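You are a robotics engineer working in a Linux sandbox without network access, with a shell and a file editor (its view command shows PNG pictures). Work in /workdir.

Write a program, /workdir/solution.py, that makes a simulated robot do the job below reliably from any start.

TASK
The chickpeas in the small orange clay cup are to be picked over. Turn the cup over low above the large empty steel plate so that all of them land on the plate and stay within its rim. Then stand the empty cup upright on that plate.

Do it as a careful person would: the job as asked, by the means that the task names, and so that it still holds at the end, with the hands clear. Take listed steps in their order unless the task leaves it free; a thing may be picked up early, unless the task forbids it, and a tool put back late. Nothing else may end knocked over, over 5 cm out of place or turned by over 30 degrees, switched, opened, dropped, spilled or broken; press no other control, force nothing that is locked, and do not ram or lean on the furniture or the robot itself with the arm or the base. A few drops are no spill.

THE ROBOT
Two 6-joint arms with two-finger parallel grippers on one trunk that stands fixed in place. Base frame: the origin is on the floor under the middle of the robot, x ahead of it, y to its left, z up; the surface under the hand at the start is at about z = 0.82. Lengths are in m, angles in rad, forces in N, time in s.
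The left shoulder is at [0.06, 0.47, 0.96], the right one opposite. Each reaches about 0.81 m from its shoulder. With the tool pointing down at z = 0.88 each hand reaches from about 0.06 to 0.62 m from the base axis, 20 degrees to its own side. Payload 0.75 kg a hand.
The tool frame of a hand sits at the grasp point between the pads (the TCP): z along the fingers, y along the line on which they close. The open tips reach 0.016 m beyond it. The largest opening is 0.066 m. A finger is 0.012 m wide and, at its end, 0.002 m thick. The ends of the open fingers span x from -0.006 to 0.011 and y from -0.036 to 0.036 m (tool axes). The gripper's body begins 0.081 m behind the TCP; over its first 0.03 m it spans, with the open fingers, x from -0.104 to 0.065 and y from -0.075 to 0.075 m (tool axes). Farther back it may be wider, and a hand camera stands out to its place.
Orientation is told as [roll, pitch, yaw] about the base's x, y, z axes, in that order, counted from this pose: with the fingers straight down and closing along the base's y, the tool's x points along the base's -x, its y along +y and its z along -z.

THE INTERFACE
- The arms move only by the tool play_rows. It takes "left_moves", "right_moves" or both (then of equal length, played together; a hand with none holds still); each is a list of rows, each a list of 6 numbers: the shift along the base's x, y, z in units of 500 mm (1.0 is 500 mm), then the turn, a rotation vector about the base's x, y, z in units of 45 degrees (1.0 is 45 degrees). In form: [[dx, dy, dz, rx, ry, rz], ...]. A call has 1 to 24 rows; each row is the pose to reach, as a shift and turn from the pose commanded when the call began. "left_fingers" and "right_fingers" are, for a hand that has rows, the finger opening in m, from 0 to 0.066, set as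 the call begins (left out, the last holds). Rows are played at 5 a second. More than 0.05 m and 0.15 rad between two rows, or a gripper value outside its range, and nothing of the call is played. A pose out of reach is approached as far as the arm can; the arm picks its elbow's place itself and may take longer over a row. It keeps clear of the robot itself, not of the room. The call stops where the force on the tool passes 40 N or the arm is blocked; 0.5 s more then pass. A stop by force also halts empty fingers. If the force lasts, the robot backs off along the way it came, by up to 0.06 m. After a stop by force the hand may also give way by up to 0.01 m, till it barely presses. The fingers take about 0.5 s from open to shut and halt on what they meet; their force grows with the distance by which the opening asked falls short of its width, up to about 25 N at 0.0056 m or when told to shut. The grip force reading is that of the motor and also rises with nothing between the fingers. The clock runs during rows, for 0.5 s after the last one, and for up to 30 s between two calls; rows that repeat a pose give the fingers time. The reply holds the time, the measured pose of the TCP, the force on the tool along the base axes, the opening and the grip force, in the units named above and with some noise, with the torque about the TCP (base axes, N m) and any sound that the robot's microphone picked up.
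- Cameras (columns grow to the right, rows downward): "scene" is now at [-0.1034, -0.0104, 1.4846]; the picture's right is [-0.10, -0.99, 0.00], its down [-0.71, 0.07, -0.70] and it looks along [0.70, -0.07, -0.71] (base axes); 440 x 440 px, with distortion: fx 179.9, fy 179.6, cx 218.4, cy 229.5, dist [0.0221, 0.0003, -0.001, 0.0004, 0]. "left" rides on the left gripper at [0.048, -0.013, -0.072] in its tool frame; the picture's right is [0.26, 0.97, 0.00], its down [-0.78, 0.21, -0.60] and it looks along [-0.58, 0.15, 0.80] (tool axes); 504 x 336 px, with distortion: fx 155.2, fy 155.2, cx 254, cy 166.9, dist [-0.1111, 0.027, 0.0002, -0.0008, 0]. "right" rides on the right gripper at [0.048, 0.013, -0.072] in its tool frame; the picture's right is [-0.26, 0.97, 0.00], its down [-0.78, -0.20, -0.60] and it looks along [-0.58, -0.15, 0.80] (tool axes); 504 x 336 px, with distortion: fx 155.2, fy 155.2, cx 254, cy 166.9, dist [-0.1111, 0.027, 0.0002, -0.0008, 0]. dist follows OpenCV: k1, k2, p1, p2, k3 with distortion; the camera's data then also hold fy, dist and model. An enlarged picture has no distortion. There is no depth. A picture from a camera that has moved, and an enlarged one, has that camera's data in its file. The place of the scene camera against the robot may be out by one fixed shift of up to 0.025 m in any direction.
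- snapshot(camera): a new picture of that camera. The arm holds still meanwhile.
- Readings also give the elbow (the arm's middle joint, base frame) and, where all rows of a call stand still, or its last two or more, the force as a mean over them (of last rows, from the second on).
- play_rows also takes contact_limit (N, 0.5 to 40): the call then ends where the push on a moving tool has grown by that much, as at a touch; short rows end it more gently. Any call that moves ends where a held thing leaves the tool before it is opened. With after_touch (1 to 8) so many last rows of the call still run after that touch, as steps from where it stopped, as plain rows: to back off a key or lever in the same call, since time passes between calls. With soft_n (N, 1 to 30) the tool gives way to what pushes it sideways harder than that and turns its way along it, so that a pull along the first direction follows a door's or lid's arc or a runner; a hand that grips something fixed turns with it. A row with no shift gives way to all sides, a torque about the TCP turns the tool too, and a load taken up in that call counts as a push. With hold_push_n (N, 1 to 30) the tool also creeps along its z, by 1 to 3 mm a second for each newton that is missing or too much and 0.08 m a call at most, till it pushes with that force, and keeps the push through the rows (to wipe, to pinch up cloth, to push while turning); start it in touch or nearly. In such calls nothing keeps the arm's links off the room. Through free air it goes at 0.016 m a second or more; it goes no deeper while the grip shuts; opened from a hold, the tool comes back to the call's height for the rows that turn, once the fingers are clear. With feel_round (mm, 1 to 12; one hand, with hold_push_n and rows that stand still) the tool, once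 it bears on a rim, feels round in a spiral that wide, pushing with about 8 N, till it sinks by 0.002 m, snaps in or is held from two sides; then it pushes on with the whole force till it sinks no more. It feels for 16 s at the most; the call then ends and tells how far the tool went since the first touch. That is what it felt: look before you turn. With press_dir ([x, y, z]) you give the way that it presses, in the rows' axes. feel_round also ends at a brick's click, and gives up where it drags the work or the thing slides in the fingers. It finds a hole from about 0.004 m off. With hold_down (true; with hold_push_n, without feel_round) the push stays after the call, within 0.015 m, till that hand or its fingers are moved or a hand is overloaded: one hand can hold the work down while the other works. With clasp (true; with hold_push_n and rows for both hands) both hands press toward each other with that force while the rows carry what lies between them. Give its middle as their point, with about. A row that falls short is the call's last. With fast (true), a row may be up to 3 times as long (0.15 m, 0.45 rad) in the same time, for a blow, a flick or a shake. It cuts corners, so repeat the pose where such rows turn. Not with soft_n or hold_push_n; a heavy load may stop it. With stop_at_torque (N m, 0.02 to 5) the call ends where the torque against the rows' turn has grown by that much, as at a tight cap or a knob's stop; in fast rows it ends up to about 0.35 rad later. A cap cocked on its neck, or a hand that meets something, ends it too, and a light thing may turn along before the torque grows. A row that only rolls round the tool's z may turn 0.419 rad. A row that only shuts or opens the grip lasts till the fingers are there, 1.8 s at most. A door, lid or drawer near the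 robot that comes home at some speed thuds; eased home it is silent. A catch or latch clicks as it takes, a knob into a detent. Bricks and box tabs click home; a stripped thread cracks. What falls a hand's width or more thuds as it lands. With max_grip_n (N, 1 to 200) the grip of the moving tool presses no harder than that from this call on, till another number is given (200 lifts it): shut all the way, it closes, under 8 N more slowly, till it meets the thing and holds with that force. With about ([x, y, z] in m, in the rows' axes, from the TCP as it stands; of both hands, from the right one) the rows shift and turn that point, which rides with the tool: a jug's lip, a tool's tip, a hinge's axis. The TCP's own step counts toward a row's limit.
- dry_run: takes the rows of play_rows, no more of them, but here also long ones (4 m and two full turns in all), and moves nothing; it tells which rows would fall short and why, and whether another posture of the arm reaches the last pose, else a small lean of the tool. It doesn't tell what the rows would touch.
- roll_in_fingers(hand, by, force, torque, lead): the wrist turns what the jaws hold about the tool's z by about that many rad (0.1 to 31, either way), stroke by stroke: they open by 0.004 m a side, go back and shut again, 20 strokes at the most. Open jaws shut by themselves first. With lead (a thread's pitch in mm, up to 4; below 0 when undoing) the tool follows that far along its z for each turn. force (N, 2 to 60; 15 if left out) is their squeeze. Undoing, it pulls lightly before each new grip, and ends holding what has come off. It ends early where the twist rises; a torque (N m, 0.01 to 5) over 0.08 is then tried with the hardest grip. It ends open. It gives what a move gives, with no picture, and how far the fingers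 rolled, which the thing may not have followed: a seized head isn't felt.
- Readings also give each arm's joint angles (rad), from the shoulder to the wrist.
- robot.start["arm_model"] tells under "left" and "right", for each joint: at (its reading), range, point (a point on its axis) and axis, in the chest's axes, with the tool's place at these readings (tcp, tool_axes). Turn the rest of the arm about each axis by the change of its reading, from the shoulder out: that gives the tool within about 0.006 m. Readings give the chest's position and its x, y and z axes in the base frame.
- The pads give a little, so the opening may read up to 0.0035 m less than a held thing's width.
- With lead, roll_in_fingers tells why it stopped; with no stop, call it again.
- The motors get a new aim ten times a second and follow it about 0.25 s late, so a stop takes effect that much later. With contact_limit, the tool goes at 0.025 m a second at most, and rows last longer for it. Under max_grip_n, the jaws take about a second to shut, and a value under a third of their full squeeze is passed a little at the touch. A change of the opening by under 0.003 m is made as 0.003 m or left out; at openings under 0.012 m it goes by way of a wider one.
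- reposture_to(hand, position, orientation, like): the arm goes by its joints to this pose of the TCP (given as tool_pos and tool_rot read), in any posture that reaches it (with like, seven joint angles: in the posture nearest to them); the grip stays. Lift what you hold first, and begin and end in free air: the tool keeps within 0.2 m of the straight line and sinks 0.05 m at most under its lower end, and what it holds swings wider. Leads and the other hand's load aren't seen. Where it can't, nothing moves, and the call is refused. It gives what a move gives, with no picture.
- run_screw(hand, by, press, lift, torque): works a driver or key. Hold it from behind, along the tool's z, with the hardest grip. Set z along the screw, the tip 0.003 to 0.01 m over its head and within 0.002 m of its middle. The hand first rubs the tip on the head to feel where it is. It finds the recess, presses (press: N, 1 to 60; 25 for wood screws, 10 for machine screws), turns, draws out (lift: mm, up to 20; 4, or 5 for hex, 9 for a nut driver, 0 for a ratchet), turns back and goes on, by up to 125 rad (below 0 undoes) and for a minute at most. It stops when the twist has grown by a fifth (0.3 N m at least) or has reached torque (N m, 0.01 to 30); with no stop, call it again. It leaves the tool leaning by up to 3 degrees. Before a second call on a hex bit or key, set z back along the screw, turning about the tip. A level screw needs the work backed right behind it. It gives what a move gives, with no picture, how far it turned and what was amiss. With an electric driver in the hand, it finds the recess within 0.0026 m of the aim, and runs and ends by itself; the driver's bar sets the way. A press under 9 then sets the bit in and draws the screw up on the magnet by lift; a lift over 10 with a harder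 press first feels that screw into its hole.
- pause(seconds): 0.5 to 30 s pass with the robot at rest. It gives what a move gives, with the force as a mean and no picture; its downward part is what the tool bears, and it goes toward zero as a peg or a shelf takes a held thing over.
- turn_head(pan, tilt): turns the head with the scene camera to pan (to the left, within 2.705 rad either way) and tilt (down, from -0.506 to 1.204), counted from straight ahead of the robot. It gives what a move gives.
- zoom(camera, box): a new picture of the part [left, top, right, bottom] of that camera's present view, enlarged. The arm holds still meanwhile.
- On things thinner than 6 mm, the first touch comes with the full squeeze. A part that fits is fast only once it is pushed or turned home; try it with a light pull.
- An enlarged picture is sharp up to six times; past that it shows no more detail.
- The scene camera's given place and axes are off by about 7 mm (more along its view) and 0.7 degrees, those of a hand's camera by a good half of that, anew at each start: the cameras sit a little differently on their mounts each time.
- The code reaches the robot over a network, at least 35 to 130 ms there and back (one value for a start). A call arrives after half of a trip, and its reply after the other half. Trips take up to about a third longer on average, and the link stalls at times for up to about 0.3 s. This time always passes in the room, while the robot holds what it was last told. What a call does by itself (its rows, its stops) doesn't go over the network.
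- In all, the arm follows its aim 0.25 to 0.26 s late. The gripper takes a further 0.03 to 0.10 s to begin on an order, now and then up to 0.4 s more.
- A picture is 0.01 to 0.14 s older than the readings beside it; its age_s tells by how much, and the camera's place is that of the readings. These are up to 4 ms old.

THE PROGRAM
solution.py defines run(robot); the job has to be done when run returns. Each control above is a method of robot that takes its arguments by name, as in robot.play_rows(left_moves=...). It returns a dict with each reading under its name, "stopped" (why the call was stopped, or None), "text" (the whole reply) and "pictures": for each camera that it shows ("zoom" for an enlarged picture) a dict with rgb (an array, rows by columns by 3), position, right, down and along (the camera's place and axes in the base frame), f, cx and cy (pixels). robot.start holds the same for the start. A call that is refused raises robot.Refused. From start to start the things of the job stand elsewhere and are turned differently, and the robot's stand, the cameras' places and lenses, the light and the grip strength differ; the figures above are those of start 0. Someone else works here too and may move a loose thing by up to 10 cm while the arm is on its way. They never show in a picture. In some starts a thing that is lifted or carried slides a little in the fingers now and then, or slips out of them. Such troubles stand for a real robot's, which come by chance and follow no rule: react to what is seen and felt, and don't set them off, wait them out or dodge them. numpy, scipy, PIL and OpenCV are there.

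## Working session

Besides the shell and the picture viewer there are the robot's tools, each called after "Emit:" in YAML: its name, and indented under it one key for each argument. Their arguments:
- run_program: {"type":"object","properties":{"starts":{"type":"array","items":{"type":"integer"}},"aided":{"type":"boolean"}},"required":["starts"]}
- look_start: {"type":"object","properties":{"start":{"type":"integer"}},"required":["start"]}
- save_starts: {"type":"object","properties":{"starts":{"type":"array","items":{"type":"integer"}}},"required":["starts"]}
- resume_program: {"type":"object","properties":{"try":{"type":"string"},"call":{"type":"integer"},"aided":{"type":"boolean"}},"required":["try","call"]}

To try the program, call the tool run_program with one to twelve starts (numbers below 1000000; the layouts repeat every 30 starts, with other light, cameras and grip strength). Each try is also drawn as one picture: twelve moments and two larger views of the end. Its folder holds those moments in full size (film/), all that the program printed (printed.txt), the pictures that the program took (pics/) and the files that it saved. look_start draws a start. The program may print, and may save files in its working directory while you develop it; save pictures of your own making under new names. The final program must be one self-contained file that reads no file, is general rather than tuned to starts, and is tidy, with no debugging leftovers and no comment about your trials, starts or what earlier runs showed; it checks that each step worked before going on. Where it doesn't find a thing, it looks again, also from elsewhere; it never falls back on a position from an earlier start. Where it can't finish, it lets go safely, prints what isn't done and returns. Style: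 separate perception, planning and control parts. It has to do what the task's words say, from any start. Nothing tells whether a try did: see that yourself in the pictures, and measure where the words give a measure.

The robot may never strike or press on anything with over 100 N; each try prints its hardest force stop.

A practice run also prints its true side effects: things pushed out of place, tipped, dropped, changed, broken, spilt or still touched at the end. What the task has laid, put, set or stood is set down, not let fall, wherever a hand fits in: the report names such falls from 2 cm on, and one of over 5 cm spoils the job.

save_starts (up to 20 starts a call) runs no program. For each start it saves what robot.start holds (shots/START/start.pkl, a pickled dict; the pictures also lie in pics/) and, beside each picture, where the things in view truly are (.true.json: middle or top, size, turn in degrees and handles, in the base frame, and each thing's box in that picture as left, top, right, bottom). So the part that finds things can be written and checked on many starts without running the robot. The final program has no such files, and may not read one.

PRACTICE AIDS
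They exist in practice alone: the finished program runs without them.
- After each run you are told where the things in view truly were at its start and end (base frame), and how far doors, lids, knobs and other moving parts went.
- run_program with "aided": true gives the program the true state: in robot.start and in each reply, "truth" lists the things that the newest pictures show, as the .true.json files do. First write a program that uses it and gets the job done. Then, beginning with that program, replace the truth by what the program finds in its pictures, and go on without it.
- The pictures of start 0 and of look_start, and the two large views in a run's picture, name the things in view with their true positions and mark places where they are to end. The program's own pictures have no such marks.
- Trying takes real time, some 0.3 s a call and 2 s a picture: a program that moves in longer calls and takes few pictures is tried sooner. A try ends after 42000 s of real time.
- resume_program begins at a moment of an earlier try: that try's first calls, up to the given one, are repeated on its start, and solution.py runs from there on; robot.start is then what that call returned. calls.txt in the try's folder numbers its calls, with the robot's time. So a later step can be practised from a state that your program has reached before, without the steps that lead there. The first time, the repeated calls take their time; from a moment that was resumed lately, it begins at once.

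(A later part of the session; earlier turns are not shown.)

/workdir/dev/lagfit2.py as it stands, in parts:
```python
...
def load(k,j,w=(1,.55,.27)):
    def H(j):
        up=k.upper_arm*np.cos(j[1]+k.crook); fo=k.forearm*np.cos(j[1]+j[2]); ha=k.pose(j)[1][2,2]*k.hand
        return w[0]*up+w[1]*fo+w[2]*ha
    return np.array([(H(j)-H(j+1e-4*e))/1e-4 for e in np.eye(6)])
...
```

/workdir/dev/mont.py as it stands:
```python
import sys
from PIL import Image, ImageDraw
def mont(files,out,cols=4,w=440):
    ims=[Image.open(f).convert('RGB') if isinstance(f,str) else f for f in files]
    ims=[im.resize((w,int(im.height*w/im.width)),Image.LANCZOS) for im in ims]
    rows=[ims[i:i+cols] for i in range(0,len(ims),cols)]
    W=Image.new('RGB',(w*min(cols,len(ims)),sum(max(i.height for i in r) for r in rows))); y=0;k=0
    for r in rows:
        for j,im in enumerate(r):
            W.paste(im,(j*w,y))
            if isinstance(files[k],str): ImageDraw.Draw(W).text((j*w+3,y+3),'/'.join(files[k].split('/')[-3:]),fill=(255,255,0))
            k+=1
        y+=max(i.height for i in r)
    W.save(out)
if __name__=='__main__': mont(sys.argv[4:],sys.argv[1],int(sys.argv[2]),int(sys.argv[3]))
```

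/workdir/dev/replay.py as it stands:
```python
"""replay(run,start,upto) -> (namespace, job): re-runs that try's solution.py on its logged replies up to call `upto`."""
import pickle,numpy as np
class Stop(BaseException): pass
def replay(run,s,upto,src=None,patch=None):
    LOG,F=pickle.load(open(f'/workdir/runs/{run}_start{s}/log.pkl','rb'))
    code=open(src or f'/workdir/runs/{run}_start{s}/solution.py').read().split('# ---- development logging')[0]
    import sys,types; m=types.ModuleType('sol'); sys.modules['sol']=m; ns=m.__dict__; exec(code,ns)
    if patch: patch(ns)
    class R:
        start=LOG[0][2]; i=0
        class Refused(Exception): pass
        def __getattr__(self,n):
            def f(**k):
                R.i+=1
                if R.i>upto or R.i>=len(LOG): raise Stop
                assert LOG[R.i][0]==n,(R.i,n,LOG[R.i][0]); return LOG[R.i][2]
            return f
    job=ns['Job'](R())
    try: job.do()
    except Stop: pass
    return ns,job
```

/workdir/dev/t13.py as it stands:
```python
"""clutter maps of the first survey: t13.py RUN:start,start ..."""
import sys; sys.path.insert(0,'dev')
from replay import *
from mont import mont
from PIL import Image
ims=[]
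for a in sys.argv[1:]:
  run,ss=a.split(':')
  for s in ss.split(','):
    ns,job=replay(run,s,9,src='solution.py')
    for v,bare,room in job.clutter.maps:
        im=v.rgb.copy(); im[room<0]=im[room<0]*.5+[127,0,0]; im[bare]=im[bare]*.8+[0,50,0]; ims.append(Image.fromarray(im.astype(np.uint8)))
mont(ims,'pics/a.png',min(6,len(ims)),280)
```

Emit:
run_program:
  starts: [31,32,33,34,35,36,38,39,40,41,42,43]

```text
start 31: the program ran to its end; ended at 194 s after 150 calls; force stops 0; side effects: none; picture: runs/020_start31/film.png
truly, at the start (base frame, m): clay cup middle [0.446, -0.247, 0.855], turned 70.0 degrees; thali plate middle [0.439, 0.072, 0.833], turned 84.0 degrees; puri press lid middle [0.551, -0.34, 0.857], turned to -0.0 degrees (shut 0.0, open 105.0)
truly, at the end (base frame, m): clay cup middle [0.407, 0.12, 0.859], turned 144.0 degrees; thali plate middle [0.439, 0.072, 0.833], turned 84.0 degrees; dough ball middle [0.45, -0.59, 0.839]; thali plate middle [0.45, -0.62, 0.833], turned -180.0 degrees; dough ball middle [0.45, -0.65, 0.839]; puri press lid middle [0.551, -0.34, 0.857], turned to -0.0 degrees (shut 0.0, open 105.0)
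truly, parts that move: puri press lid turns from 0 (shut) to 105 (open) degrees: -0 at the start, -0 to -0 on the way, -0 at the end; churn crank turns from 0 (shut) to 360 (open) degrees: -0 at the start, -0 to -0 on the way, -0 at the end; churn paddle turns from 0 (shut) to 360 (open) degrees: -0 at the start, -0 to -0 on the way, -0 at the end; churn head slides from 0 (shut) to 140 (open) mm: -0 at the start, -0 to -0 on the way, -0 at the end; utensil drawer slides from 0 (shut) to 336 (open) mm: 0 at the start, 0 to 0 on the way, 0 at the end; hand mill crank turns from 0 (shut) to 360 (open) degrees: -0 at the start, -0 to -0 on the way, -0 at the end; masala drawer slides from 0 (shut) to 336 (open) mm: 0 at the start, 0 to 0 on the way, 0 at the end
Setback: the cup has slid in the fingers
Done.

start 32: the program ran to its end; ended at 121 s after 93 calls; force stops 0; side effects: none; picture: runs/020_start32/film.png
truly, at the start (base frame, m): clay cup middle [0.415, -0.17, 0.855], turned -135.0 degrees; thali plate middle [0.499, 0.066, 0.833], turned 3.0 degrees; puri press lid middle [0.601, -0.39, 0.857], turned to -0.0 degrees (shut 0.0, open 105.0)
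truly, at the end (base frame, m): clay cup middle [0.535, 0.026, 0.859], turned -118.0 degrees; thali plate middle [0.499, 0.066, 0.833], turned 2.0 degrees; dough ball middle [0.5, -0.64, 0.839]; puri press lid middle [0.601, -0.39, 0.857], turned to -0.0 degrees (shut 0.0, open 105.0); thali plate middle [0.5, -0.67, 0.833], turned -180.0 degrees; dough ball middle [0.5, -0.7, 0.839]; stove right knob middle [0.142, 0.769, 0.875], turned to -0.0 degrees (shut 0.0, open 150.0)
truly, parts that move: puri press lid turns from 0 (shut) to 105 (open) degrees: -0 at the start, -0 to -0 on the way, -0 at the end; stove right knob turns from 0 (shut) to 150 (open) degrees: -0 at the start, -0 to -0 on the way, -0 at the end; churn paddle turns from 0 (shut) to 360 (open) degrees: -0 at the start, -0 to -0 on the way, -0 at the end; churn crank turns from 0 (shut) to 360 (open) degrees: -0 at the start, -0 to -0 on the way, -0 at the end; churn head slides from 0 (shut) to 140 (open) mm: -0 at the start, -0 to -0 on the way, -0 at the end; hand mill crank turns from 0 (shut) to 360 (open) degrees: -0 at the start, -0 to -0 on the way, -0 at the end; utensil drawer slides from 0 (shut) to 336 (open) mm: 0 at the start, 0 to 0 on the way, 0 at the end; masala drawer slides from 0 (shut) to 336 (open) mm: 0 at the start, 0 to 0 on the way, 0 at the end
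Done.

start 33: the program ran to its end; ended at 183 s after 138 calls; force stops 0; side effects: none; picture: runs/020_start33/film.png
truly, at the start (base frame, m): clay cup middle [0.476, -0.252, 0.855], turned -83.0 degrees; thali plate middle [0.467, 0.103, 0.833], turned 86.0 degrees; puri press lid middle [0.601, -0.34, 0.857], turned to -0.0 degrees (shut 0.0, open 105.0)
truly, at the end (base frame, m): clay cup middle [0.527, 0.103, 0.859], turned -53.0 degrees; thali plate middle [0.467, 0.103, 0.833], turned 86.0 degrees; dough ball middle [0.5, -0.59, 0.839]; thali plate middle [0.5, -0.62, 0.833], turned -180.0 degrees; dough ball middle [0.5, -0.65, 0.839]; puri press lid middle [0.601, -0.34, 0.857], turned to -0.0 degrees (shut 0.0, open 105.0)
truly, parts that move: puri press lid turns from 0 (shut) to 105 (open) degrees: -0 at the start, -0 to -0 on the way, -0 at the end; churn paddle turns from 0 (shut) to 360 (open) degrees: -0 at the start, -0 to -0 on the way, -0 at the end; churn crank turns from 0 (shut) to 360 (open) degrees: -0 at the start, -0 to -0 on the way, -0 at the end; utensil drawer slides from 0 (shut) to 336 (open) mm: 0 at the start, 0 to 0 on the way, 0 at the end; churn head slides from 0 (shut) to 140 (open) mm: -0 at the start, -0 to -0 on the way, -0 at the end; hand mill crank turns from 0 (shut) to 360 (open) degrees: -0 at the start, -0 to -0 on the way, -0 at the end; masala drawer slides from 0 (shut) to 336 (open) mm: 0 at the start, 0 to 0 on the way, 0 at the end
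Done.

start 34: the program ran to its end; ended at 130 s after 94 calls; force stops 0; side effects: none; picture: runs/020_start34/film.png
truly, at the start (base frame, m): clay cup middle [0.416, -0.165, 0.855], turned 160.0 degrees; thali plate middle [0.414, 0.073, 0.833], turned 77.0 degrees; puri press lid middle [0.551, -0.39, 0.857], turned to -0.0 degrees (shut 0.0, open 105.0); hand mill crank middle [0.64, 0.216, 0.898], turned to -0.0 degrees (shut 0.0, open 360.0)
truly, at the end (base frame, m): clay cup middle [0.45, 0.037, 0.859], turned -155.0 degrees; thali plate middle [0.414, 0.073, 0.833], turned 77.0 degrees; dough ball middle [0.45, -0.64, 0.839]; puri press lid middle [0.551, -0.39, 0.857], turned to -0.0 degrees (shut 0.0, open 105.0); thali plate middle [0.45, -0.67, 0.833], turned 180.0 degrees; dough ball middle [0.45, -0.7, 0.839]
truly, parts that move: puri press lid turns from 0 (shut) to 105 (open) degrees: -0 at the start, -0 to -0 on the way, -0 at the end; hand mill crank turns from 0 (shut) to 360 (open) degrees: -0 at the start, -0 to -0 on the way, -0 at the end; churn paddle turns from 0 (shut) to 360 (open) degrees: -0 at the start, -0 to -0 on the way, -0 at the end; churn crank turns from 0 (shut) to 360 (open) degrees: -0 at the start, -0 to -0 on the way, -0 at the end; churn head slides from 0 (shut) to 140 (open) mm: -0 at the start, -0 to -0 on the way, -0 at the end; utensil drawer slides from 0 (shut) to 336 (open) mm: 0 at the start, 0 to 0 on the way, 0 at the end; masala drawer slides from 0 (shut) to 336 (open) mm: 0 at the start, 0 to 0 on the way, 0 at the end
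Done.

start 35: the program ran to its end; ended at 125 s after 95 calls; force stops 0; side effects: none; picture: runs/020_start35/film.png
truly, at the start (base frame, m): clay cup middle [0.29, -0.082, 0.855], turned 140.0 degrees; thali plate middle [0.36, 0.247, 0.833], turned 3.0 degrees; hand mill crank middle [0.59, 0.266, 0.898], turned to -0.0 degrees (shut 0.0, open 360.0); churn crank middle [0.68, -0.054, 1.022], turned to -0.0 degrees (shut 0.0, open 360.0); churn pot middle [0.65, 0.0, 0.906], turned 180.0 degrees; churn paddle middle [0.65, 0.0, 0.889], turned to -0.0 degrees (shut 0.0, open 360.0); churn head middle [0.702, 0.0, 1.066], slid to -0.0 (shut 0.0, open 0.14); puri press lid middle [0.501, -0.34, 0.857], turned to -0.0 degrees (shut 0.0, open 105.0)
truly, at the end (base frame, m): clay cup middle [0.414, 0.275, 0.859], turned 165.0 degrees; thali plate middle [0.36, 0.247, 0.833], turned 3.0 degrees; dough ball middle [0.4, -0.59, 0.839]; puri press lid middle [0.501, -0.34, 0.857], turned to -0.0 degrees (shut 0.0, open 105.0); thali plate middle [0.4, -0.62, 0.833], turned -180.0 degrees; dough ball middle [0.4, -0.65, 0.839]; hand mill crank middle [0.59, 0.266, 0.898], turned to -0.0 degrees (shut 0.0, open 360.0)
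truly, parts that move: hand mill crank turns from 0 (shut) to 360 (open) degrees: -0 at the start, -0 to -0 on the way, -0 at the end; churn crank turns from 0 (shut) to 360 (open) degrees: -0 at the start, -0 to -0 on the way, -0 at the end; churn paddle turns from 0 (shut) to 360 (open) degrees: -0 at the start, -0 to -0 on the way, -0 at the end; churn head slides from 0 (shut) to 140 (open) mm: -0 at the start, -0 to -0 on the way, -0 at the end; puri press lid turns from 0 (shut) to 105 (open) degrees: -0 at the start, -0 to -0 on the way, -0 at the end; masala drawer slides from 0 (shut) to 336 (open) mm: 0 at the start, 0 to 0 on the way, 0 at the end; utensil drawer slides from 0 (shut) to 336 (open) mm: 0 at the start, 0 to 0 on the way, 0 at the end
Done.

start 36: the program ran to its end; ended at 124 s after 93 calls; force stops 0; side effects: none; picture: runs/020_start36/film.png
truly, at the start (base frame, m): clay cup middle [0.591, -0.128, 0.855], turned 50.0 degrees; thali plate middle [0.46, 0.067, 0.833], turned 179.0 degrees; lime half middle [0.48, -0.82, 0.83], turned 180.0 degrees; dough ball middle [0.5, -0.65, 0.839]; thali plate middle [0.5, -0.62, 0.833], turned 180.0 degrees; lime half middle [0.48, -0.875, 0.83], turned 180.0 degrees; dough ball middle [0.5, -0.59, 0.839]; lime half middle [0.48, -0.93, 0.83], turned 180.0 degrees; lime press ram middle [0.73, -0.86, 1.072], slid to -0.0 (shut 0.0, open 0.064)
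truly, at the end (base frame, m): clay cup middle [0.502, 0.024, 0.859], turned 74.0 degrees; thali plate middle [0.46, 0.067, 0.833], turned 179.0 degrees; dough ball middle [0.5, -0.59, 0.839]; thali plate middle [0.5, -0.62, 0.833], turned 180.0 degrees; dough ball middle [0.5, -0.65, 0.839]; puri press lid middle [0.601, -0.34, 0.857], turned to -0.0 degrees (shut 0.0, open 105.0)
truly, parts that move: lime press ram slides from 0 (shut) to 64 (open) mm: -0 at the start, -0 to -0 on the way, -0 at the end; puri press lid turns from 0 (shut) to 105 (open) degrees: -0 at the start, -0 to -0 on the way, -0 at the end; churn paddle turns from 0 (shut) to 360 (open) degrees: -0 at the start, -0 to -0 on the way, -0 at the end; churn crank turns from 0 (shut) to 360 (open) degrees: -0 at the start, -0 to -0 on the way, -0 at the end; utensil drawer slides from 0 (shut) to 336 (open) mm: 0 at the start, 0 to 0 on the way, 0 at the end; churn head slides from 0 (shut) to 140 (open) mm: -0 at the start, -0 to -0 on the way, -0 at the end; hand mill crank turns from 0 (shut) to 360 (open) degrees: -0 at the start, -0 to -0 on the way, -0 at the end; masala drawer slides from 0 (shut) to 336 (open) mm: 0 at the start, 0 to 0 on the way, 0 at the end
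Done.

start 38: the program ran to its end; ended at 127 s after 98 calls; force stops 0; side effects: none; picture: runs/020_start38/film.png
truly, at the start (base frame, m): clay cup middle [0.346, -0.158, 0.855], turned 93.0 degrees; thali plate middle [0.426, 0.124, 0.833], turned -100.0 degrees; puri press lid middle [0.551, -0.34, 0.857], turned to -0.0 degrees (shut 0.0, open 105.0); hand mill crank middle [0.64, 0.266, 0.898], turned to -0.0 degrees (shut 0.0, open 360.0)
truly, at the end (base frame, m): clay cup middle [0.486, 0.114, 0.859], turned 133.0 degrees; thali plate middle [0.426, 0.124, 0.833], turned -100.0 degrees; dough ball middle [0.45, -0.59, 0.839]; thali plate middle [0.45, -0.62, 0.833], turned -180.0 degrees; dough ball middle [0.45, -0.65, 0.839]; puri press lid middle [0.551, -0.34, 0.857], turned to -0.0 degrees (shut 0.0, open 105.0)
truly, parts that move: puri press lid turns from 0 (shut) to 105 (open) degrees: -0 at the start, -0 to -0 on the way, -0 at the end; hand mill crank turns from 0 (shut) to 360 (open) degrees: -0 at the start, -0 to -0 on the way, -0 at the end; masala drawer slides from 0 (shut) to 336 (open) mm: 0 at the start, 0 to 0 on the way, 0 at the end; churn paddle turns from 0 (shut) to 360 (open) degrees: -0 at the start, -0 to -0 on the way, -0 at the end; churn head slides from 0 (shut) to 140 (open) mm: -0 at the start, -0 to -0 on the way, -0 at the end; churn crank turns from 0 (shut) to 360 (open) degrees: -0 at the start, -0 to -0 on the way, -0 at the end; utensil drawer slides from 0 (shut) to 336 (open) mm: 0 at the start, 0 to 0 on the way, 0 at the end
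Done.

start 39: the program ran to its end; ended at 176 s after 142 calls; force stops 0; side effects: none; picture: runs/020_start39/film.png
truly, at the start (base frame, m): clay cup middle [0.495, -0.183, 0.855], turned 126.0 degrees; thali plate middle [0.412, 0.129, 0.833], turned -83.0 degrees; puri press lid middle [0.551, -0.29, 0.857], turned to -0.0 degrees (shut 0.0, open 105.0)
truly, at the end (base frame, m): clay cup middle [0.462, 0.117, 0.859], turned 166.0 degrees; thali plate middle [0.412, 0.129, 0.833], turned -83.0 degrees; dough ball middle [0.45, -0.54, 0.839]; thali plate middle [0.45, -0.57, 0.833], turned 180.0 degrees; dough ball middle [0.45, -0.6, 0.839]; puri press lid middle [0.551, -0.29, 0.857], turned to -0.0 degrees (shut 0.0, open 105.0); hand mill crank middle [0.64, 0.316, 0.898], turned to -0.0 degrees (shut 0.0, open 360.0)
truly, parts that move: puri press lid turns from 0 (shut) to 105 (open) degrees: -0 at the start, -0 to -0 on the way, -0 at the end; hand mill crank turns from 0 (shut) to 360 (open) degrees: -0 at the start, -0 to -0 on the way, -0 at the end; churn paddle turns from 0 (shut) to 360 (open) degrees: -0 at the start, -0 to -0 on the way, -0 at the end; churn crank turns from 0 (shut) to 360 (open) degrees: -0 at the start, -0 to -0 on the way, -0 at the end; utensil drawer slides from 0 (shut) to 336 (open) mm: 0 at the start, 0 to 0 on the way, 0 at the end; churn head slides from 0 (shut) to 140 (open) mm: -0 at the start, -0 to -0 on the way, -0 at the end; masala drawer slides from 0 (shut) to 336 (open) mm: 0 at the start, 0 to 0 on the way, 0 at the end
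Done.

start 40: the program ran to its end; ended at 180 s after 141 calls; force stops 0; side effects: none; picture: runs/020_start40/film.png
truly, at the start (base frame, m): clay cup middle [0.537, -0.054, 0.855], turned 68.0 degrees; thali plate middle [0.396, 0.17, 0.833], turned -92.0 degrees; hand mill crank middle [0.64, 0.316, 0.898], turned to -0.0 degrees (shut 0.0, open 360.0); puri press lid middle [0.551, -0.29, 0.857], turned to -0.0 degrees (shut 0.0, open 105.0)
truly, at the end (base frame, m): clay cup middle [0.454, 0.159, 0.859], turned 84.0 degrees; thali plate middle [0.396, 0.17, 0.833], turned -92.0 degrees; dough ball middle [0.45, -0.54, 0.839]; thali plate middle [0.45, -0.57, 0.833], turned 180.0 degrees; dough ball middle [0.45, -0.6, 0.839]; puri press lid middle [0.551, -0.29, 0.857], turned to -0.0 degrees (shut 0.0, open 105.0); hand mill crank middle [0.64, 0.316, 0.898], turned to -0.0 degrees (shut 0.0, open 360.0)
truly, parts that move: hand mill crank turns from 0 (shut) to 360 (open) degrees: -0 at the start, -0 to -0 on the way, -0 at the end; puri press lid turns from 0 (shut) to 105 (open) degrees: -0 at the start, -0 to -0 on the way, -0 at the end; churn paddle turns from 0 (shut) to 360 (open) degrees: -0 at the start, -0 to -0 on the way, -0 at the end; churn crank turns from 0 (shut) to 360 (open) degrees: -0 at the start, -0 to -0 on the way, -0 at the end; utensil drawer slides from 0 (shut) to 336 (open) mm: 0 at the start, 0 to 0 on the way, 0 at the end; churn head slides from 0 (shut) to 140 (open) mm: -0 at the start, -0 to -0 on the way, -0 at the end; masala drawer slides from 0 (shut) to 336 (open) mm: 0 at the start, 0 to 0 on the way, 0 at the end
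Done.

start 41: the program ran to its end; ended at 174 s after 134 calls; force stops 0; side effects: none; picture: runs/020_start41/film.png
truly, at the start (base frame, m): clay cup middle [0.375, -0.24, 0.855], turned -29.0 degrees; thali plate middle [0.352, 0.132, 0.833], turned 93.0 degrees; puri press lid middle [0.501, -0.39, 0.857], turned to -0.0 degrees (shut 0.0, open 105.0); hand mill crank middle [0.59, 0.216, 0.898], turned to -0.0 degrees (shut 0.0, open 360.0); churn crank middle [0.68, -0.104, 1.022], turned to -0.0 degrees (shut 0.0, open 360.0); churn pot middle [0.65, -0.05, 0.906], turned 180.0 degrees; churn head middle [0.702, -0.05, 1.066], slid to -0.0 (shut 0.0, open 0.14); churn paddle middle [0.65, -0.05, 0.889], turned to -0.0 degrees (shut 0.0, open 360.0); utensil drawer middle [0.443, -0.25, 0.679], slid to 0.0 (shut 0.0, open 0.336)
truly, at the end (base frame, m): clay cup middle [0.403, 0.151, 0.859], turned 0.0 degrees; thali plate middle [0.352, 0.132, 0.833], turned 93.0 degrees; puri press lid middle [0.501, -0.39, 0.857], turned to -0.0 degrees (shut 0.0, open 105.0); dough ball middle [0.4, -0.64, 0.839]; thali plate middle [0.4, -0.67, 0.833], turned 180.0 degrees; dough ball middle [0.4, -0.7, 0.839]; hand mill crank middle [0.59, 0.216, 0.898], turned to -0.0 degrees (shut 0.0, open 360.0)
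truly, parts that move: puri press lid turns from 0 (shut) to 105 (open) degrees: -0 at the start, -0 to -0 on the way, -0 at the end; hand mill crank turns from 0 (shut) to 360 (open) degrees: -0 at the start, -0 to -0 on the way, -0 at the end; churn crank turns from 0 (shut) to 360 (open) degrees: -0 at the start, -0 to -0 on the way, -0 at the end; churn head slides from 0 (shut) to 140 (open) mm: -0 at the start, -0 to -0 on the way, -0 at the end; churn paddle turns from 0 (shut) to 360 (open) degrees: -0 at the start, -0 to -0 on the way, -0 at the end; utensil drawer slides from 0 (shut) to 336 (open) mm: 0 at the start, 0 to 0 on the way, 0 at the end; masala drawer slides from 0 (shut) to 336 (open) mm: 0 at the start, 0 to 0 on the way, 0 at the end
Done.

start 42: the program ran to its end; ended at 131 s after 95 calls; force stops 0; side effects: none; picture: runs/020_start42/film.png
truly, at the start (base frame, m): clay cup middle [0.466, -0.072, 0.855], turned -42.0 degrees; thali plate middle [0.484, 0.164, 0.833], turned 178.0 degrees; hand mill crank middle [0.69, 0.316, 0.898], turned to -0.0 degrees (shut 0.0, open 360.0)
truly, at the end (base frame, m): clay cup middle [0.544, 0.152, 0.859], turned -9.0 degrees; thali plate middle [0.484, 0.164, 0.833], turned 178.0 degrees; dough ball middle [0.5, -0.54, 0.839]; thali plate middle [0.5, -0.57, 0.833], turned -180.0 degrees; dough ball middle [0.5, -0.6, 0.839]; puri press lid middle [0.601, -0.29, 0.857], turned to -0.0 degrees (shut 0.0, open 105.0)
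truly, parts that move: hand mill crank turns from 0 (shut) to 360 (open) degrees: -0 at the start, -0 to -0 on the way, -0 at the end; puri press lid turns from 0 (shut) to 105 (open) degrees: -0 at the start, -0 to -0 on the way, -0 at the end; churn paddle turns from 0 (shut) to 360 (open) degrees: -0 at the start, -0 to -0 on the way, -0 at the end; churn head slides from 0 (shut) to 140 (open) mm: -0 at the start, -0 to -0 on the way, -0 at the end; churn crank turns from 0 (shut) to 360 (open) degrees: -0 at the start, -0 to -0 on the way, -0 at the end; masala drawer slides from 0 (shut) to 336 (open) mm: 0 at the start, 0 to 0 on the way, 0 at the end; utensil drawer slides from 0 (shut) to 336 (open) mm: 0 at the start, 0 to 0 on the way, 0 at the end
Done.

start 43: the program ran to its end; ended at 212 s after 228 calls; force stops 0; side effects: clay cup tipped; picture: runs/020_start43/film.png
truly, at the start (base frame, m): clay cup middle [0.474, -0.218, 0.855], turned 143.0 degrees; thali plate middle [0.413, 0.023, 0.833], turned -3.0 degrees; puri press lid middle [0.551, -0.39, 0.857], turned to -0.0 degrees (shut 0.0, open 105.0); hand mill crank middle [0.64, 0.216, 0.898], turned to -0.0 degrees (shut 0.0, open 360.0)
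truly, at the end (base frame, m): clay cup middle [0.402, -0.184, 0.848], turned 102.0 degrees; thali plate middle [0.413, 0.023, 0.833], turned -3.0 degrees; dough ball middle [0.45, -0.64, 0.839]; puri press lid middle [0.551, -0.39, 0.857], turned to -0.0 degrees (shut 0.0, open 105.0); thali plate middle [0.45, -0.67, 0.833], turned 180.0 degrees; dough ball middle [0.45, -0.7, 0.839]
truly, parts that move: puri press lid turns from 0 (shut) to 105 (open) degrees: -0 at the start, -0 to -0 on the way, -0 at the end; hand mill crank turns from 0 (shut) to 360 (open) degrees: -0 at the start, -0 to -0 on the way, -0 at the end; churn paddle turns from 0 (shut) to 360 (open) degrees: -0 at the start, -0 to -0 on the way, -0 at the end; churn crank turns from 0 (shut) to 360 (open) degrees: -0 at the start, -0 to -0 on the way, -0 at the end; churn head slides from 0 (shut) to 140 (open) mm: -0 at the start, -0 to -0 on the way, -0 at the end; utensil drawer slides from 0 (shut) to 336 (open) mm: 0 at the start, 0 to 0 on the way, 0 at the end
Setback: the cup has slid in the fingers
Setback: the cup has slid in the fingers
Setback: the cup does not stand straight
Setback: the large plate and an upright cup are not both to be seen
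Setback: the large plate and an upright cup are not both to be seen
Setback: the large plate and an upright cup are not both to be seen
Setback: the large plate and an upright cup are not both to be seen
Setback: the large plate and an upright cup are not both to be seen
Setback: the large plate and an upright cup are not both to be seen
Setback: the large plate and an upright cup are not both to be seen
Not done: pouring all the chickpeas onto the plate, standing the empty cup on the plate.
```

```bash
cd /workdir
sed -n '/== pick_up/,$p' runs/020_start43/trace.txt | grep -vE "fit |mount|offsets" | sed 's/array//g; s/ang \[[^]]*\]//; s/lag2.*//; s/sup \[\([^,]*\),.*\] tilt/sup \1 tilt/' | cut -c1-150 | head -90; echo; grep -B4 -A12 SETBACK runs/020_start31/trace.txt | grep -E "HELD|SETB|plan" | cut -c1-150
```

```text
[14] == pick_up t=10.9
[15]   move t=14.6 right [ 359. -283. 1007.] err(f,l,z) [ 0.7 -1.   0.4]  bend 0.96 str 0.607 gap 0.066 F [10.8, 7.5, 4.1] 
[17]  plan_grasp -1.0 [0.02, 0.0] 0.1s
[18]   move t=17.8 right [ 392. -215.  942.] err(f,l,z) [ 0.2  1.  -1.1]  bend 0.71 str 0.545 gap 0.066 F [-5.8, -10.7, 1.7] 
[21]   move t=20.6 right [ 405. -208.  856.] err(f,l,z) [-1.2  0.7 -1.3]  bend 0.64 str 0.538 gap 0.066 F [-8.5, -8.0, 5.8] 
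[23]   move t=22.7 right [ 438. -207.  855.] err(f,l,z) [-0.   1.7  2. ]  bend 0.59 str 0.571 gap 0.066 F [-8.7, -7.9, 3.2] 
[25]   move t=24.4 right [ 461. -210.  849.] err(f,l,z) [-0.2 -1.8 -0.8]  bend 0.56 str 0.595 gap 0.066 F [-10.1, -7.2, 5.1] 
[27]   move t=26.0 right [ 480. -207.  847.] err(f,l,z) [-0.5  0.8  0. ]  bend 0.55 str 0.620 gap 0.066 F [-9.5, -7.8, 4.6] 
[30]   HELD t=27.9 mid(f,l,up) [-1.8  0.2 -0.4] pitch 40.8 side 0.4 gap 0.0545 sup 0.99 tilt 1 1.1s
[30] == hold_up t=27.9
[31]   move t=30.7 right [ 484. -208.  892.] err(f,l,z) [ 1.2 -2.6  1.4]  bend 0.55 str 0.632 gap 0.0568 F [-0.7, -1.3, -10.6] 
[32]   HELD t=30.7 mid(f,l,up) [ -0.8   0.6 -40.2] pitch 51.4 side 0.6 gap 0.0568 sup None tilt 11 1.7s
[32] SETBACK the cup has slid in the fingers
[32] == free_hand t=30.7
[32] == put_down t=30.7
[33]   HELD t=30.7 mid(f,l,up) [ -0.9   0.6 -40. ] pitch 51.1 side 0.5 gap 0.0568 sup 0.97 tilt 11 1.3s
[33] == release t=30.7
[35]   move t=37.3 right [ 440. -207.  905.] err(f,l,z) [-0.2  1.1  0.3]  bend 0.62 str 0.586 gap 0.066 F [11.9, 9.2, -6.0] 
[36]   move t=39.1 right [ 415. -209.  986.] err(f,l,z) [ 0.3 -1.1  1.1]  bend 0.76 str 0.604 gap 0.066 F [1.5, -1.2, -9.1] 
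[36] == survey t=39.1
[44] == attempt t=42.1
[44]  plan_start -1.0 ('0.08', ([440.3,  29.9, 891. ])) 0.4s
[44]  plan_start 1.0 None 0.0s
[44] == look_at_plate t=42.1
[45]   move t=49.0 right [ 354.  -45. 1037.] err(f,l,z) [2.  1.3 0.8]  bend 1.43 str 0.907 gap 0.066 F [-4.8, -7.6, -2.6] 
[49] == pick_up t=49.0
[50]   move t=52.6 right [ 359. -280. 1003.] err(f,l,z) [-2.6  0.3 -4.3]  bend 0.94 str 0.604 gap 0.066 F [10.6, 8.6, 3.5] 
[52]  plan_grasp -1.0 [0.05, -0.1] 0.1s
[53]   move t=56.2 right [ 395. -205.  939.] err(f,l,z) [-3.8 -2.6 -4. ]  bend 0.81 str 0.581 gap 0.066 F [-6.4, -11.9, 0.3] 
[56]   move t=59.1 right [ 420. -205.  859.] err(f,l,z) [-0.2 -1.4  1.8]  bend 0.71 str 0.579 gap 0.066 F [-8.0, -8.2, 3.9] 
[58]   move t=61.4 right [ 454. -206.  853.] err(f,l,z) [1.7 0.8 0. ]  bend 0.66 str 0.608 gap 0.066 F [-9.4, -7.3, 4.2] 
[60]   move t=62.9 right [ 473. -209.  850.] err(f,l,z) [-0.2 -0.6 -0.5]  bend 0.63 str 0.630 gap 0.066 F [-9.5, -7.6, 2.9] 
[62]   move t=64.5 right [ 493. -211.  846.] err(f,l,z) [-0.4 -0.8 -1.1]  bend 0.61 str 0.650 gap 0.066 F [-9.5, -7.6, 5.4] 
[65]   HELD t=66.4 mid(f,l,up) [-1.4 -0.1  0.7] pitch 40.0 side 0.2 gap 0.0512 sup 0.97 tilt 1 1.1s
[65] == hold_up t=66.4
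[66]   move t=69.6 right [ 494. -211.  889.] err(f,l,z) [ 0.3 -1.3 -1.6]  bend 0.64 str 0.660 gap 0.0531 F [1.7, 1.7, -8.7] 
[67]   HELD t=69.6 mid(f,l,up) [  0.9  -1.3 -36.5] pitch 91.2 side 9.9 gap 0.0531 sup None tilt 52 1.2s
[67] SETBACK the cup has slid in the fingers
[67] == free_hand t=69.6
[67] == put_down t=69.6
[68]   HELD t=69.6 mid(f,l,up) [  0.8  -1.7 -36.4] pitch 91.2 side 11.7 gap 0.0531 sup 0.88 tilt 52 1.2s
[70]  plan_rest -1.0 ('0.81', ([ 386.8, -178.4,  820. ]), '-1.4') 0.5s
[70] == carry t=69.6
[70] == hold_up t=69.6
[71]   move t=76.0 right [ 536. -218.  903.] err(f,l,z) [ 0.   1.6 -1.9]  bend 1.42 str 0.924 gap 0.0531 F [-23.1, -11.5, -3.6] 
[72]   move t=77.8 right [ 490. -214.  905.] err(f,l,z) [0.7 0.  1.3]  bend 1.31 str 0.866 gap 0.0531 F [21.5, 11.8, -0.8] 
[73]   HELD t=77.8 mid(f,l,up) [  1.1  -2.1 -35.5] pitch 93.0 side 14.0 gap 0.0531 sup 1.0 tilt 15 0.8s
[74]   move t=80.4 right [ 446. -209.  903.] err(f,l,z) [ 0.2  1.  -0.9]  bend 1.20 str 0.804 gap 0.0531 F [17.6, 10.7, -1.9] 
[75]   HELD t=80.4 mid(f,l,up) [  1.9  -2.2 -35.4] pitch 95.8 side 14.8 gap 0.0531 sup 0.96 tilt 15 0.9s
[76]   move t=83.2 right [ 406. -203.  903.] err(f,l,z) [ 0.8 -2.1  0.9]  bend 1.08 str 0.743 gap 0.0525 F [16.3, 8.9, -1.9] 
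[77]   HELD t=83.2 mid(f,l,up) [  0.7  -2.2 -38.6] pitch 88.6 side 13.7 gap 0.0525 sup 0.9 tilt 15 1.0s
[77] == set_down t=83.2
[78]   move t=85.7 right [ 406. -203.  877.] err(f,l,z) [-2.6  3.1 -0.7]  bend 1.08 str 0.747 gap 0.0525 F [-12.7, -11.4, -0.9] 
[79]   move t=86.6 right [ 401. -208.  879.] err(f,l,z) [ 2.  -1.8  1.6]  bend 1.10 str 0.744 gap 0.0525 F [14.0, 10.5, -5.1] 
[80]   HELD t=86.6 mid(f,l,up) [  0.6  -2.1 -38.7] pitch 88.1 side 13.3 gap 0.0525 sup 0.92 tilt 14 0.9s
[81]   move t=89.6 right [ 401. -205.  864.] err(f,l,z) [-2.1 -1.2  7.9]  bend 1.04 str 0.737 gap 0.0525 F [0.3, -0.5, 15.8] 
[83]   HELD t=90.5 mid(f,l,up) [ -0.3  -2.3 -40.9] pitch 82.6 side 13.0 gap 0.0525 sup 0.96 tilt 14 1.2s
[83] SETBACK the cup does not stand straight
[83] == free_hand t=90.5
[83] == put_down t=90.5
[84]   HELD t=90.5 mid(f,l,up) [ -0.2  -2.1 -40.9] pitch 82.8 side 12.8 gap 0.0525 sup 0.94 tilt 14 1.1s
[86]  plan_rest -1.0 ('0.49', ([ 386.8, -178.4,  820. ]), '-0.4') 0.1s
[86] == carry t=90.5
[86] == hold_up t=90.5
[87]   move t=95.4 right [ 404. -197.  912.] err(f,l,z) [-1.1 -0.1  0. ]  bend 1.23 str 0.778 gap 0.0525 F [-0.2, -1.1, -10.9] 
[88]   move t=97.1 right [ 413. -187.  914.] err(f,l,z) [-0.3  1.6  2.1]  bend 1.19 str 0.783 gap 0.0525 F [-9.4, -7.9, -0.4] 
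[89]   HELD t=97.1 mid(f,l,up) [ -0.9  -2.4 -40.6] pitch 81.9 side 13.3 gap 0.0525 sup 0.96 tilt 13 1.1s
[90]   move t=100.0 right [ 421. -179.  915.] err(f,l,z) [-0.4  1.4  3.6]  bend 1.13 str 0.784 gap 0.0525 F [-4.6, -4.5, 1.7] 
[91]   HELD t=100.0 mid(f,l,up) [ -1.4  -2.2 -40.6] pitch 81.0 side 12.8 gap 0.0525 sup 0.96 tilt 13 1.0s
[91] == set_down t=100.0
[92]   move t=102.7 right [ 419. -184.  877.] err(f,l,z) [-0.3 -3.4 -4.3]  bend 1.04 str 0.764 gap 0.0512 F [0.0, 0.9, 4.5] 
[93]   move t=103.7 right [ 423. -182.  881.] err(f,l,z) [ 2.  -0.3 -0.1]  bend 1.04 str 0.766 gap 0.0512 F [0.4, 0.7, -7.7] 
[94]   HELD t=103.7 mid(f,l,up) [ -3.8  -1.  -44.1] pitch 74.5 side 9.2 gap 0.0512 sup 0.89 tilt 11 0.9s
[95]   move t=106.2 right [ 420. -185.  866.] err(f,l,z) [-1.8 -0.3 -0.3]  bend 0.94 str 0.738 gap 0.0512 F [13.2, 13.1, -3.1] 
[96]   move t=107.4 right [ 421. -184.  865.] err(f,l,z) [-1.6  1.1  4.6]  bend 0.93 str 0.737 gap 0.0512 F [-3.9, -1.0, 9.3] 
[98]   HELD t=108.3 mid(f,l,up) [ -4.9  -0.4 -45.9] pitch 71.0 side 7.4 gap 0.0512 sup 0.89 tilt 8 1.0s
[98] == release t=108.3
[100]   move t=112.9 right [ 377. -166.  874.] err(f,l,z) [-1.1  1.   0.4]  bend 0.95 str 0.715 gap 0.0657 F [11.5, 12.2, -5.5] 
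[101]   move t=114.7 right [ 354. -159.  952.] err(f,l,z) [-0.8 -0.3 -1.5]  bend 1.17 str 0.743 gap 0.0657 F [1.0, -0.6, -8.7] 
[101] == survey t=114.7
[120] SETBACK the large plate and an upright cup are not both to be seen
[120] == free_hand t=128.2
[120] == survey t=128.2
[138] SETBACK the large plate and an upright cup are not both to be seen
[138] == free_hand t=141.9
[138] == survey t=141.9
[156] SETBACK the large plate and an upright cup are not both to be seen
[156] == free_hand t=155.8
[156] == survey t=155.8
[174] SETBACK the large plate and an upright cup are not both to be seen

[34]  plan_pour -1.0 ('1.47', array([26.7,  3.2, 45.9]), '0.50') 0.5s
[36]   HELD t=40.4 mid(f,l,up) [  4.7  -0.3 -35.8] pitch 67.4 side 0.9 gap 0.056 sup [None, None, None, 1.0, None, None] tilt 27 1.6s
[36] SETBACK the cup has slid in the fingers
[37]   HELD t=40.4 mid(f,l,up) [  4.7  -0.3 -35.8] pitch 67.3 side 0.9 gap 0.056 sup [1.0, 1.0, 0.64, 0.56, 0.6, 1.0] tilt 27 1.7s
[39]  plan_rest -1.0 ('0.15', array([ 448.6, -156.4,  820. ]), '-0.2') 0.2s
[42]   HELD t=47.8 mid(f,l,up) [  4.2  -0.1 -35.4] pitch 67.6 side 0.7 gap 0.056 sup [1.0, 1.0, 0.61, 0.62, None, 1.0] tilt 1 1.5s
```

```bash
cd /workdir && python dev/lk.py 020 4 380 43:30,32,67,73,83,91,94,98 31:32,36 && python dev/mont.py pics/b.png 1 900 pics/a.png >/dev/null; for s in 31 32 33 34 35 36 38 39 40 41 42; do echo -n "$s: "; grep -E "HELD" runs/020_start$s/trace.txt | sed -E 's/.*t=([0-9.]+) mid\(f,l,up\) \[(.*)\] pitch ([-0-9.]+).*gap ([0-9.]*).*/\1 \2 \3 \4/' | awk '{printf "%.0f/%.0f ", $4,$6*1000}'; echo; done
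```

```text
31: -1/54 -1/54 -36/56 -36/56 -35/56 -35/56 -35/56 -1/55 -1/55 -1/55 -1/55 -1/55 -1/55 -1/55 -1/55 -1/55 -1/54 -1/52 -0/52 -0/52 -0/52 -0/52 -0/52 
32: -0/56 -0/56 -0/56 -0/56 -0/56 -0/56 -0/56 -0/56 -0/56 -0/56 -0/56 -0/56 -0/56 -0/56 -0/56 
33: 1/53 1/53 1/53 1/53 1/53 2/52 -1/55 -1/55 -1/55 -1/55 -1/54 -1/53 -1/52 -1/52 -1/52 -1/52 -1/52 0/51 0/51 0/51 1/51 0/51 
34: 0/51 0/51 1/51 1/51 1/51 4/50 4/50 6/49 6/49 6/49 6/49 6/49 6/49 6/49 6/49 
35: 0/53 -0/53 0/53 0/53 0/53 0/53 0/53 0/53 0/53 0/53 0/53 0/53 0/53 0/53 0/53 1/52 
36: -0/55 -0/55 -0/55 -0/55 -0/55 0/55 -0/55 -0/55 -0/55 -0/55 -0/55 -0/55 -0/55 -0/55 -0/55 
38: -0/56 -0/56 -0/56 -0/56 -0/56 -0/56 -0/56 -0/56 -0/56 -0/56 -1/56 -1/56 -1/56 -0/56 -0/56 -0/56 -0/56 
39: -2/55 -2/54 -2/54 -2/54 -2/54 -2/54 -0/54 -0/54 -0/54 -0/54 -0/53 -0/53 -0/53 -0/53 -0/53 -0/53 -0/53 -0/53 -0/53 -0/53 0/53 -0/53 
40: -1/50 0/50 2/50 7/50 6/50 6/50 0/55 0/55 0/55 0/55 0/55 0/55 0/55 0/55 0/55 0/55 0/55 0/55 0/55 0/55 0/55 0/55 
41: 0/52 0/52 0/52 0/52 0/52 0/52 -1/56 -1/56 -1/56 -1/56 -1/56 -1/56 -1/56 -1/56 -1/56 -1/56 -1/56 -1/56 -0/56 -1/56 
42: -1/52 -1/52 -1/52 -1/52 -1/52 -1/52 -1/52 -1/52 -1/52 -1/52 -1/52 -1/52 -1/52 -1/52 -1/52 -1/52 
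```

View /workdir/pics/a.png

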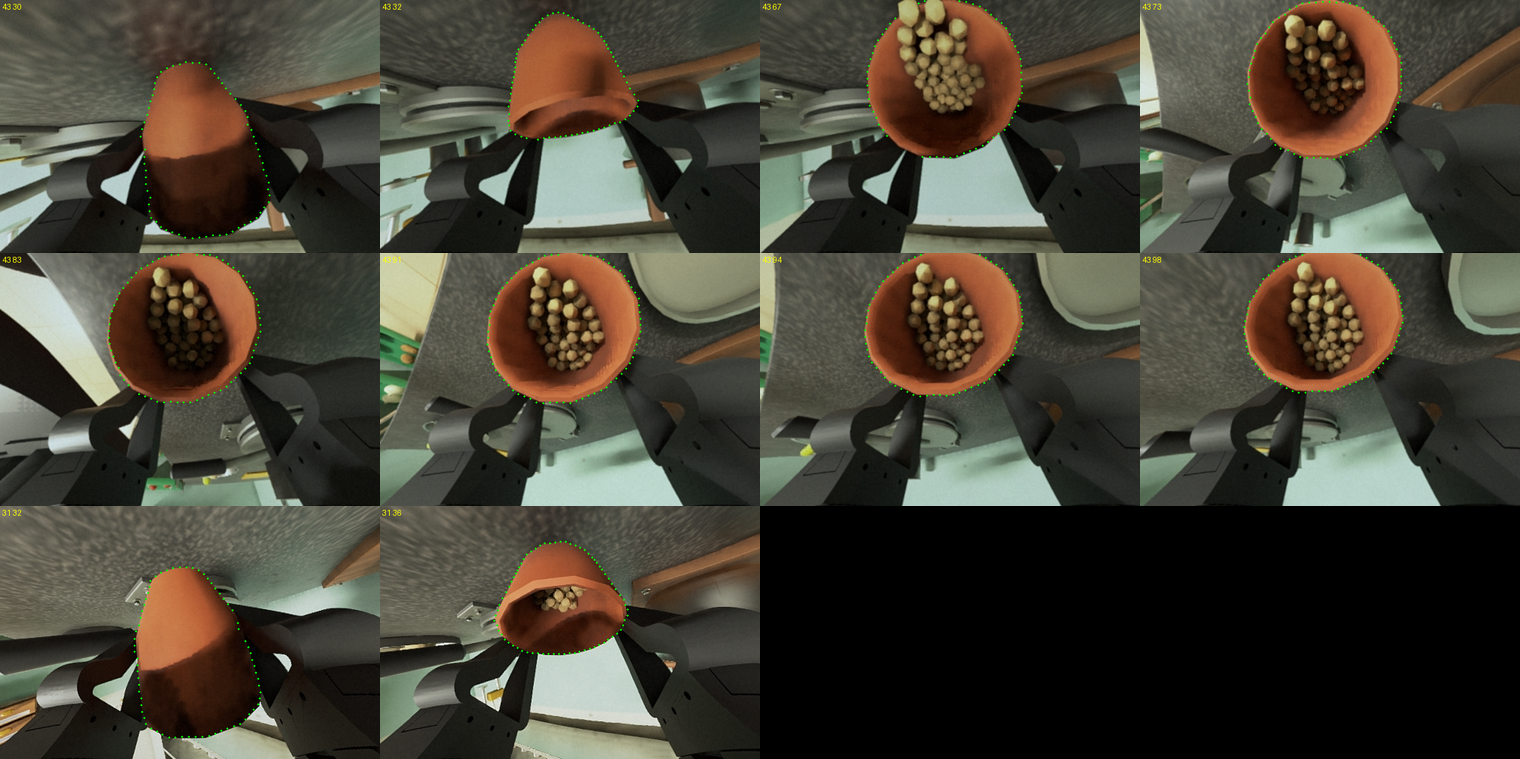

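```bash
cd /workdir && sed -n 28,34p runs/020_start43/calls.txt | cut -c1-200; cat > solution.py <<'E'
import numpy as np
def cup(r):
    for t in r.get('truth') or []:
        if 'cup' in str(t.get('name')): return {k:v for k,v in t.items() if k not in('name','box')}
def run(robot):
    r=robot.play_rows(right_moves=[[0,0,0.098,0,0,0]])
    last=None
    for i in range(30):
        s=robot.snapshot(camera='right')
        c=cup(s); line=(s.get('right_finger_gap'),c)
        if i==0: print(list(s.keys()), r['t'],r['right_finger_gap'],r['right_grasp_force'],r['right_tool_pos'])
        if line!=last: print(i,s.get('t'),s.get('right_grasp_force'),line)
        last=line
E
```

```text
28 26.1 s zoom
29 27.9 s play_rows
30 28.0 s snapshot
31 30.7 s play_rows
32 30.7 s snapshot
33 32.5 s snapshot
34 35.4 s play_rows
```

Emit:
resume_program:
  try: "020_start43"
  call: 30
  aided: true

```text
start 43: the program ran to its end; ended at 31 s after 31 calls; force stops 0; side effects: clay cup is still touched; picture: runs/021_start43/film.png
truly, at the start (base frame, m): clay cup middle [0.474, -0.218, 0.855], turned 143.0 degrees; thali plate middle [0.413, 0.023, 0.833], turned -3.0 degrees; puri press lid middle [0.551, -0.39, 0.857], turned to -0.0 degrees (shut 0.0, open 105.0); hand mill crank middle [0.64, 0.216, 0.898], turned to -0.0 degrees (shut 0.0, open 360.0)
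truly, at the end (base frame, m): clay cup middle [0.472, -0.217, 0.884], turned 144.0 degrees; thali plate middle [0.413, 0.023, 0.833], turned -3.0 degrees; puri press lid middle [0.551, -0.39, 0.857], turned to -0.0 degrees (shut 0.0, open 105.0); utensil drawer middle [0.493, -0.25, 0.679], slid to 0.0 (shut 0.0, open 0.336); churn paddle middle [0.7, -0.05, 0.889], turned to -0.0 degrees (shut 0.0, open 360.0); churn pot middle [0.7, -0.05, 0.906], turned 180.0 degrees; churn crank middle [0.73, -0.104, 1.022], turned to -0.0 degrees (shut 0.0, open 360.0); churn head middle [0.752, -0.05, 1.066], slid to -0.0 (shut 0.0, open 0.14); dough ball middle [0.45, -0.64, 0.839]
truly, parts that move: puri press lid turns from 0 (shut) to 105 (open) degrees: -0 at the start, -0 to -0 on the way, -0 at the end; hand mill crank turns from 0 (shut) to 360 (open) degrees: -0 at the start, -0 to -0 on the way, -0 at the end; churn paddle turns from 0 (shut) to 360 (open) degrees: -0 at the start, -0 to -0 on the way, -0 at the end; churn crank turns from 0 (shut) to 360 (open) degrees: -0 at the start, -0 to -0 on the way, -0 at the end; churn head slides from 0 (shut) to 140 (open) mm: -0 at the start, -0 to -0 on the way, -0 at the end; utensil drawer slides from 0 (shut) to 336 (open) mm: 0 at the start, 0 to 0 on the way, 0 at the end
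['stopped', 'text', 'taken', 'truth', 'pictures'] 28.8 0.0545 28.2 [0.4836, -0.1979, 0.8775]
0 None None (None, {'centre': [0.471, -0.217, 0.883], 'size': [0.068, 0.068, 0.07], 'yaw': 144.0, 'tilt': 3, 'foot_top_z': [0.846, 0.92]})
1 None None (None, {'centre': [0.471, -0.218, 0.883], 'size': [0.068, 0.068, 0.07], 'yaw': 144.0, 'tilt': 3, 'foot_top_z': [0.846, 0.92]})
10 None None (None, {'centre': [0.471, -0.217, 0.883], 'size': [0.068, 0.068, 0.07], 'yaw': 144.0, 'tilt': 3, 'foot_top_z': [0.846, 0.92]})
16 None None (None, {'centre': [0.471, -0.217, 0.883], 'size': [0.068, 0.068, 0.07], 'yaw': 144.0, 'tilt': 2, 'foot_top_z': [0.846, 0.92]})
18 None None (None, {'centre': [0.471, -0.217, 0.883], 'size': [0.068, 0.068, 0.07], 'yaw': 144.0, 'tilt': 2, 'foot_top_z': [0.846, 0.921]})
21 None None (None, {'centre': [0.471, -0.217, 0.884], 'size': [0.068, 0.068, 0.07], 'yaw': 144.0, 'tilt': 2, 'foot_top_z': [0.846, 0.921]})
23 None None (None, {'centre': [0.471, -0.217, 0.884], 'size': [0.068, 0.068, 0.07], 'yaw': 144.0, 'tilt': 2, 'foot_top_z': [0.847, 0.921]})
28 None None (None, {'centre': [0.472, -0.217, 0.884], 'size': [0.068, 0.068, 0.07], 'yaw': 144.0, 'tilt': 2, 'foot_top_z': [0.847, 0.921]})
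```

```bash
cd /workdir && cat > solution.py <<'E'
import numpy as np
def cup(r):
    for t in r.get('truth') or []:
        if 'cup' in str(t.get('name')): return t['centre'],t['tilt']
def run(robot):
    r=robot.play_rows(right_moves=[[0,0,0.098,0,0,0],[0,0,0.128,0,0,0]])
    print(r['t'],r['right_finger_gap'],r['right_grasp_force'],r['right_tool_pos'])
    last=None
    for i in range(14):
        c=cup(robot.snapshot(camera='right'))
        if c!=last: print(i,c)
        last=c
    r=robot.pause(seconds=0.5); print(r['t'],r['right_finger_gap'],r['right_grasp_force'],r['right_tool_pos'])
E
python - <<'E'
import pickle
for run,s,i in(('020',43,31),('020',43,66),('020',31,35),('019',37,74)):
    L,F=pickle.load(open(f'/workdir/runs/{run}_start{s}/log.pkl','rb'))
    print([ (L[j][2]['t'],L[j][2]['right_finger_gap'],L[j][2]['right_grasp_force']) for j in range(i-4,i+6) if 't' in L[j][2]], len(L[i][1]['right_moves']))
print(L[i][2]['text'][:900])
E
```

```text
[(26.0, 0.066, 0.1), (27.9, 0.0545, 28.1), (30.7, 0.0568, 27.8), (35.4, 0.066, 0.0), (37.3, 0.066, 0.1), (39.1, 0.066, 0.0)] 5
[(64.5, 0.066, 0.2), (66.4, 0.0512, 27.7), (69.6, 0.0531, 28.5), (76.0, 0.0531, 28.3)] 5
[(34.6, 0.0535, 27.0), (40.4, 0.056, 27.6), (46.4, 0.056, 26.8)] 6
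[(82.8, 0.0521, 33.1), (85.6, 0.0517, 32.4), (89.3, 0.0536, 33.3), (96.1, 0.0536, 33.0)] 5
t: 89.3
left_tool_pos: [0.2908, 0.4501, 1.1265]
left_tool_rot: [-0.002, -0.108, 0.003]
left_wrist_force: [1.5, -0.2, -0.2]
left_moment: [0.0, -0.03, 0.03]
left_finger_gap: 0.0661
left_grasp_force: 0.0
left_joint angles: [0.094, -0.466, 0.0, 1.799, -0.009, 1.7, 0.094]
left_elbow: [-0.021, 0.4779, 1.255]
right_tool_pos: [0.4553, -0.0492, 0.8864]
right_tool_rot: [-0.101, -0.852, 0.323]
right_wrist_force: [-9.8, -15.1, 1.3]
right_moment: [0.16, -0.01, 0.25]
right_finger_gap: 0.0536
right_grasp_force: 33.3
right_joint angles: [1.009, 0.571, 0.0, 1.576, -1.117, 0.663, 1.539]
right_elbow: [0.1728, -0.2901, 1.1799]
right joints allow a turn about the tool's z of: [1.396, -4.538]
chest position: [-0.0001, -0.0001, 0.9601]
chest axes: [[1.0, 0.0, 0.0], [0.0, 1.0, 0.0], [0.0, 0.0, 1.0]]
head pan, tilt: [0.002, 0.881]
```

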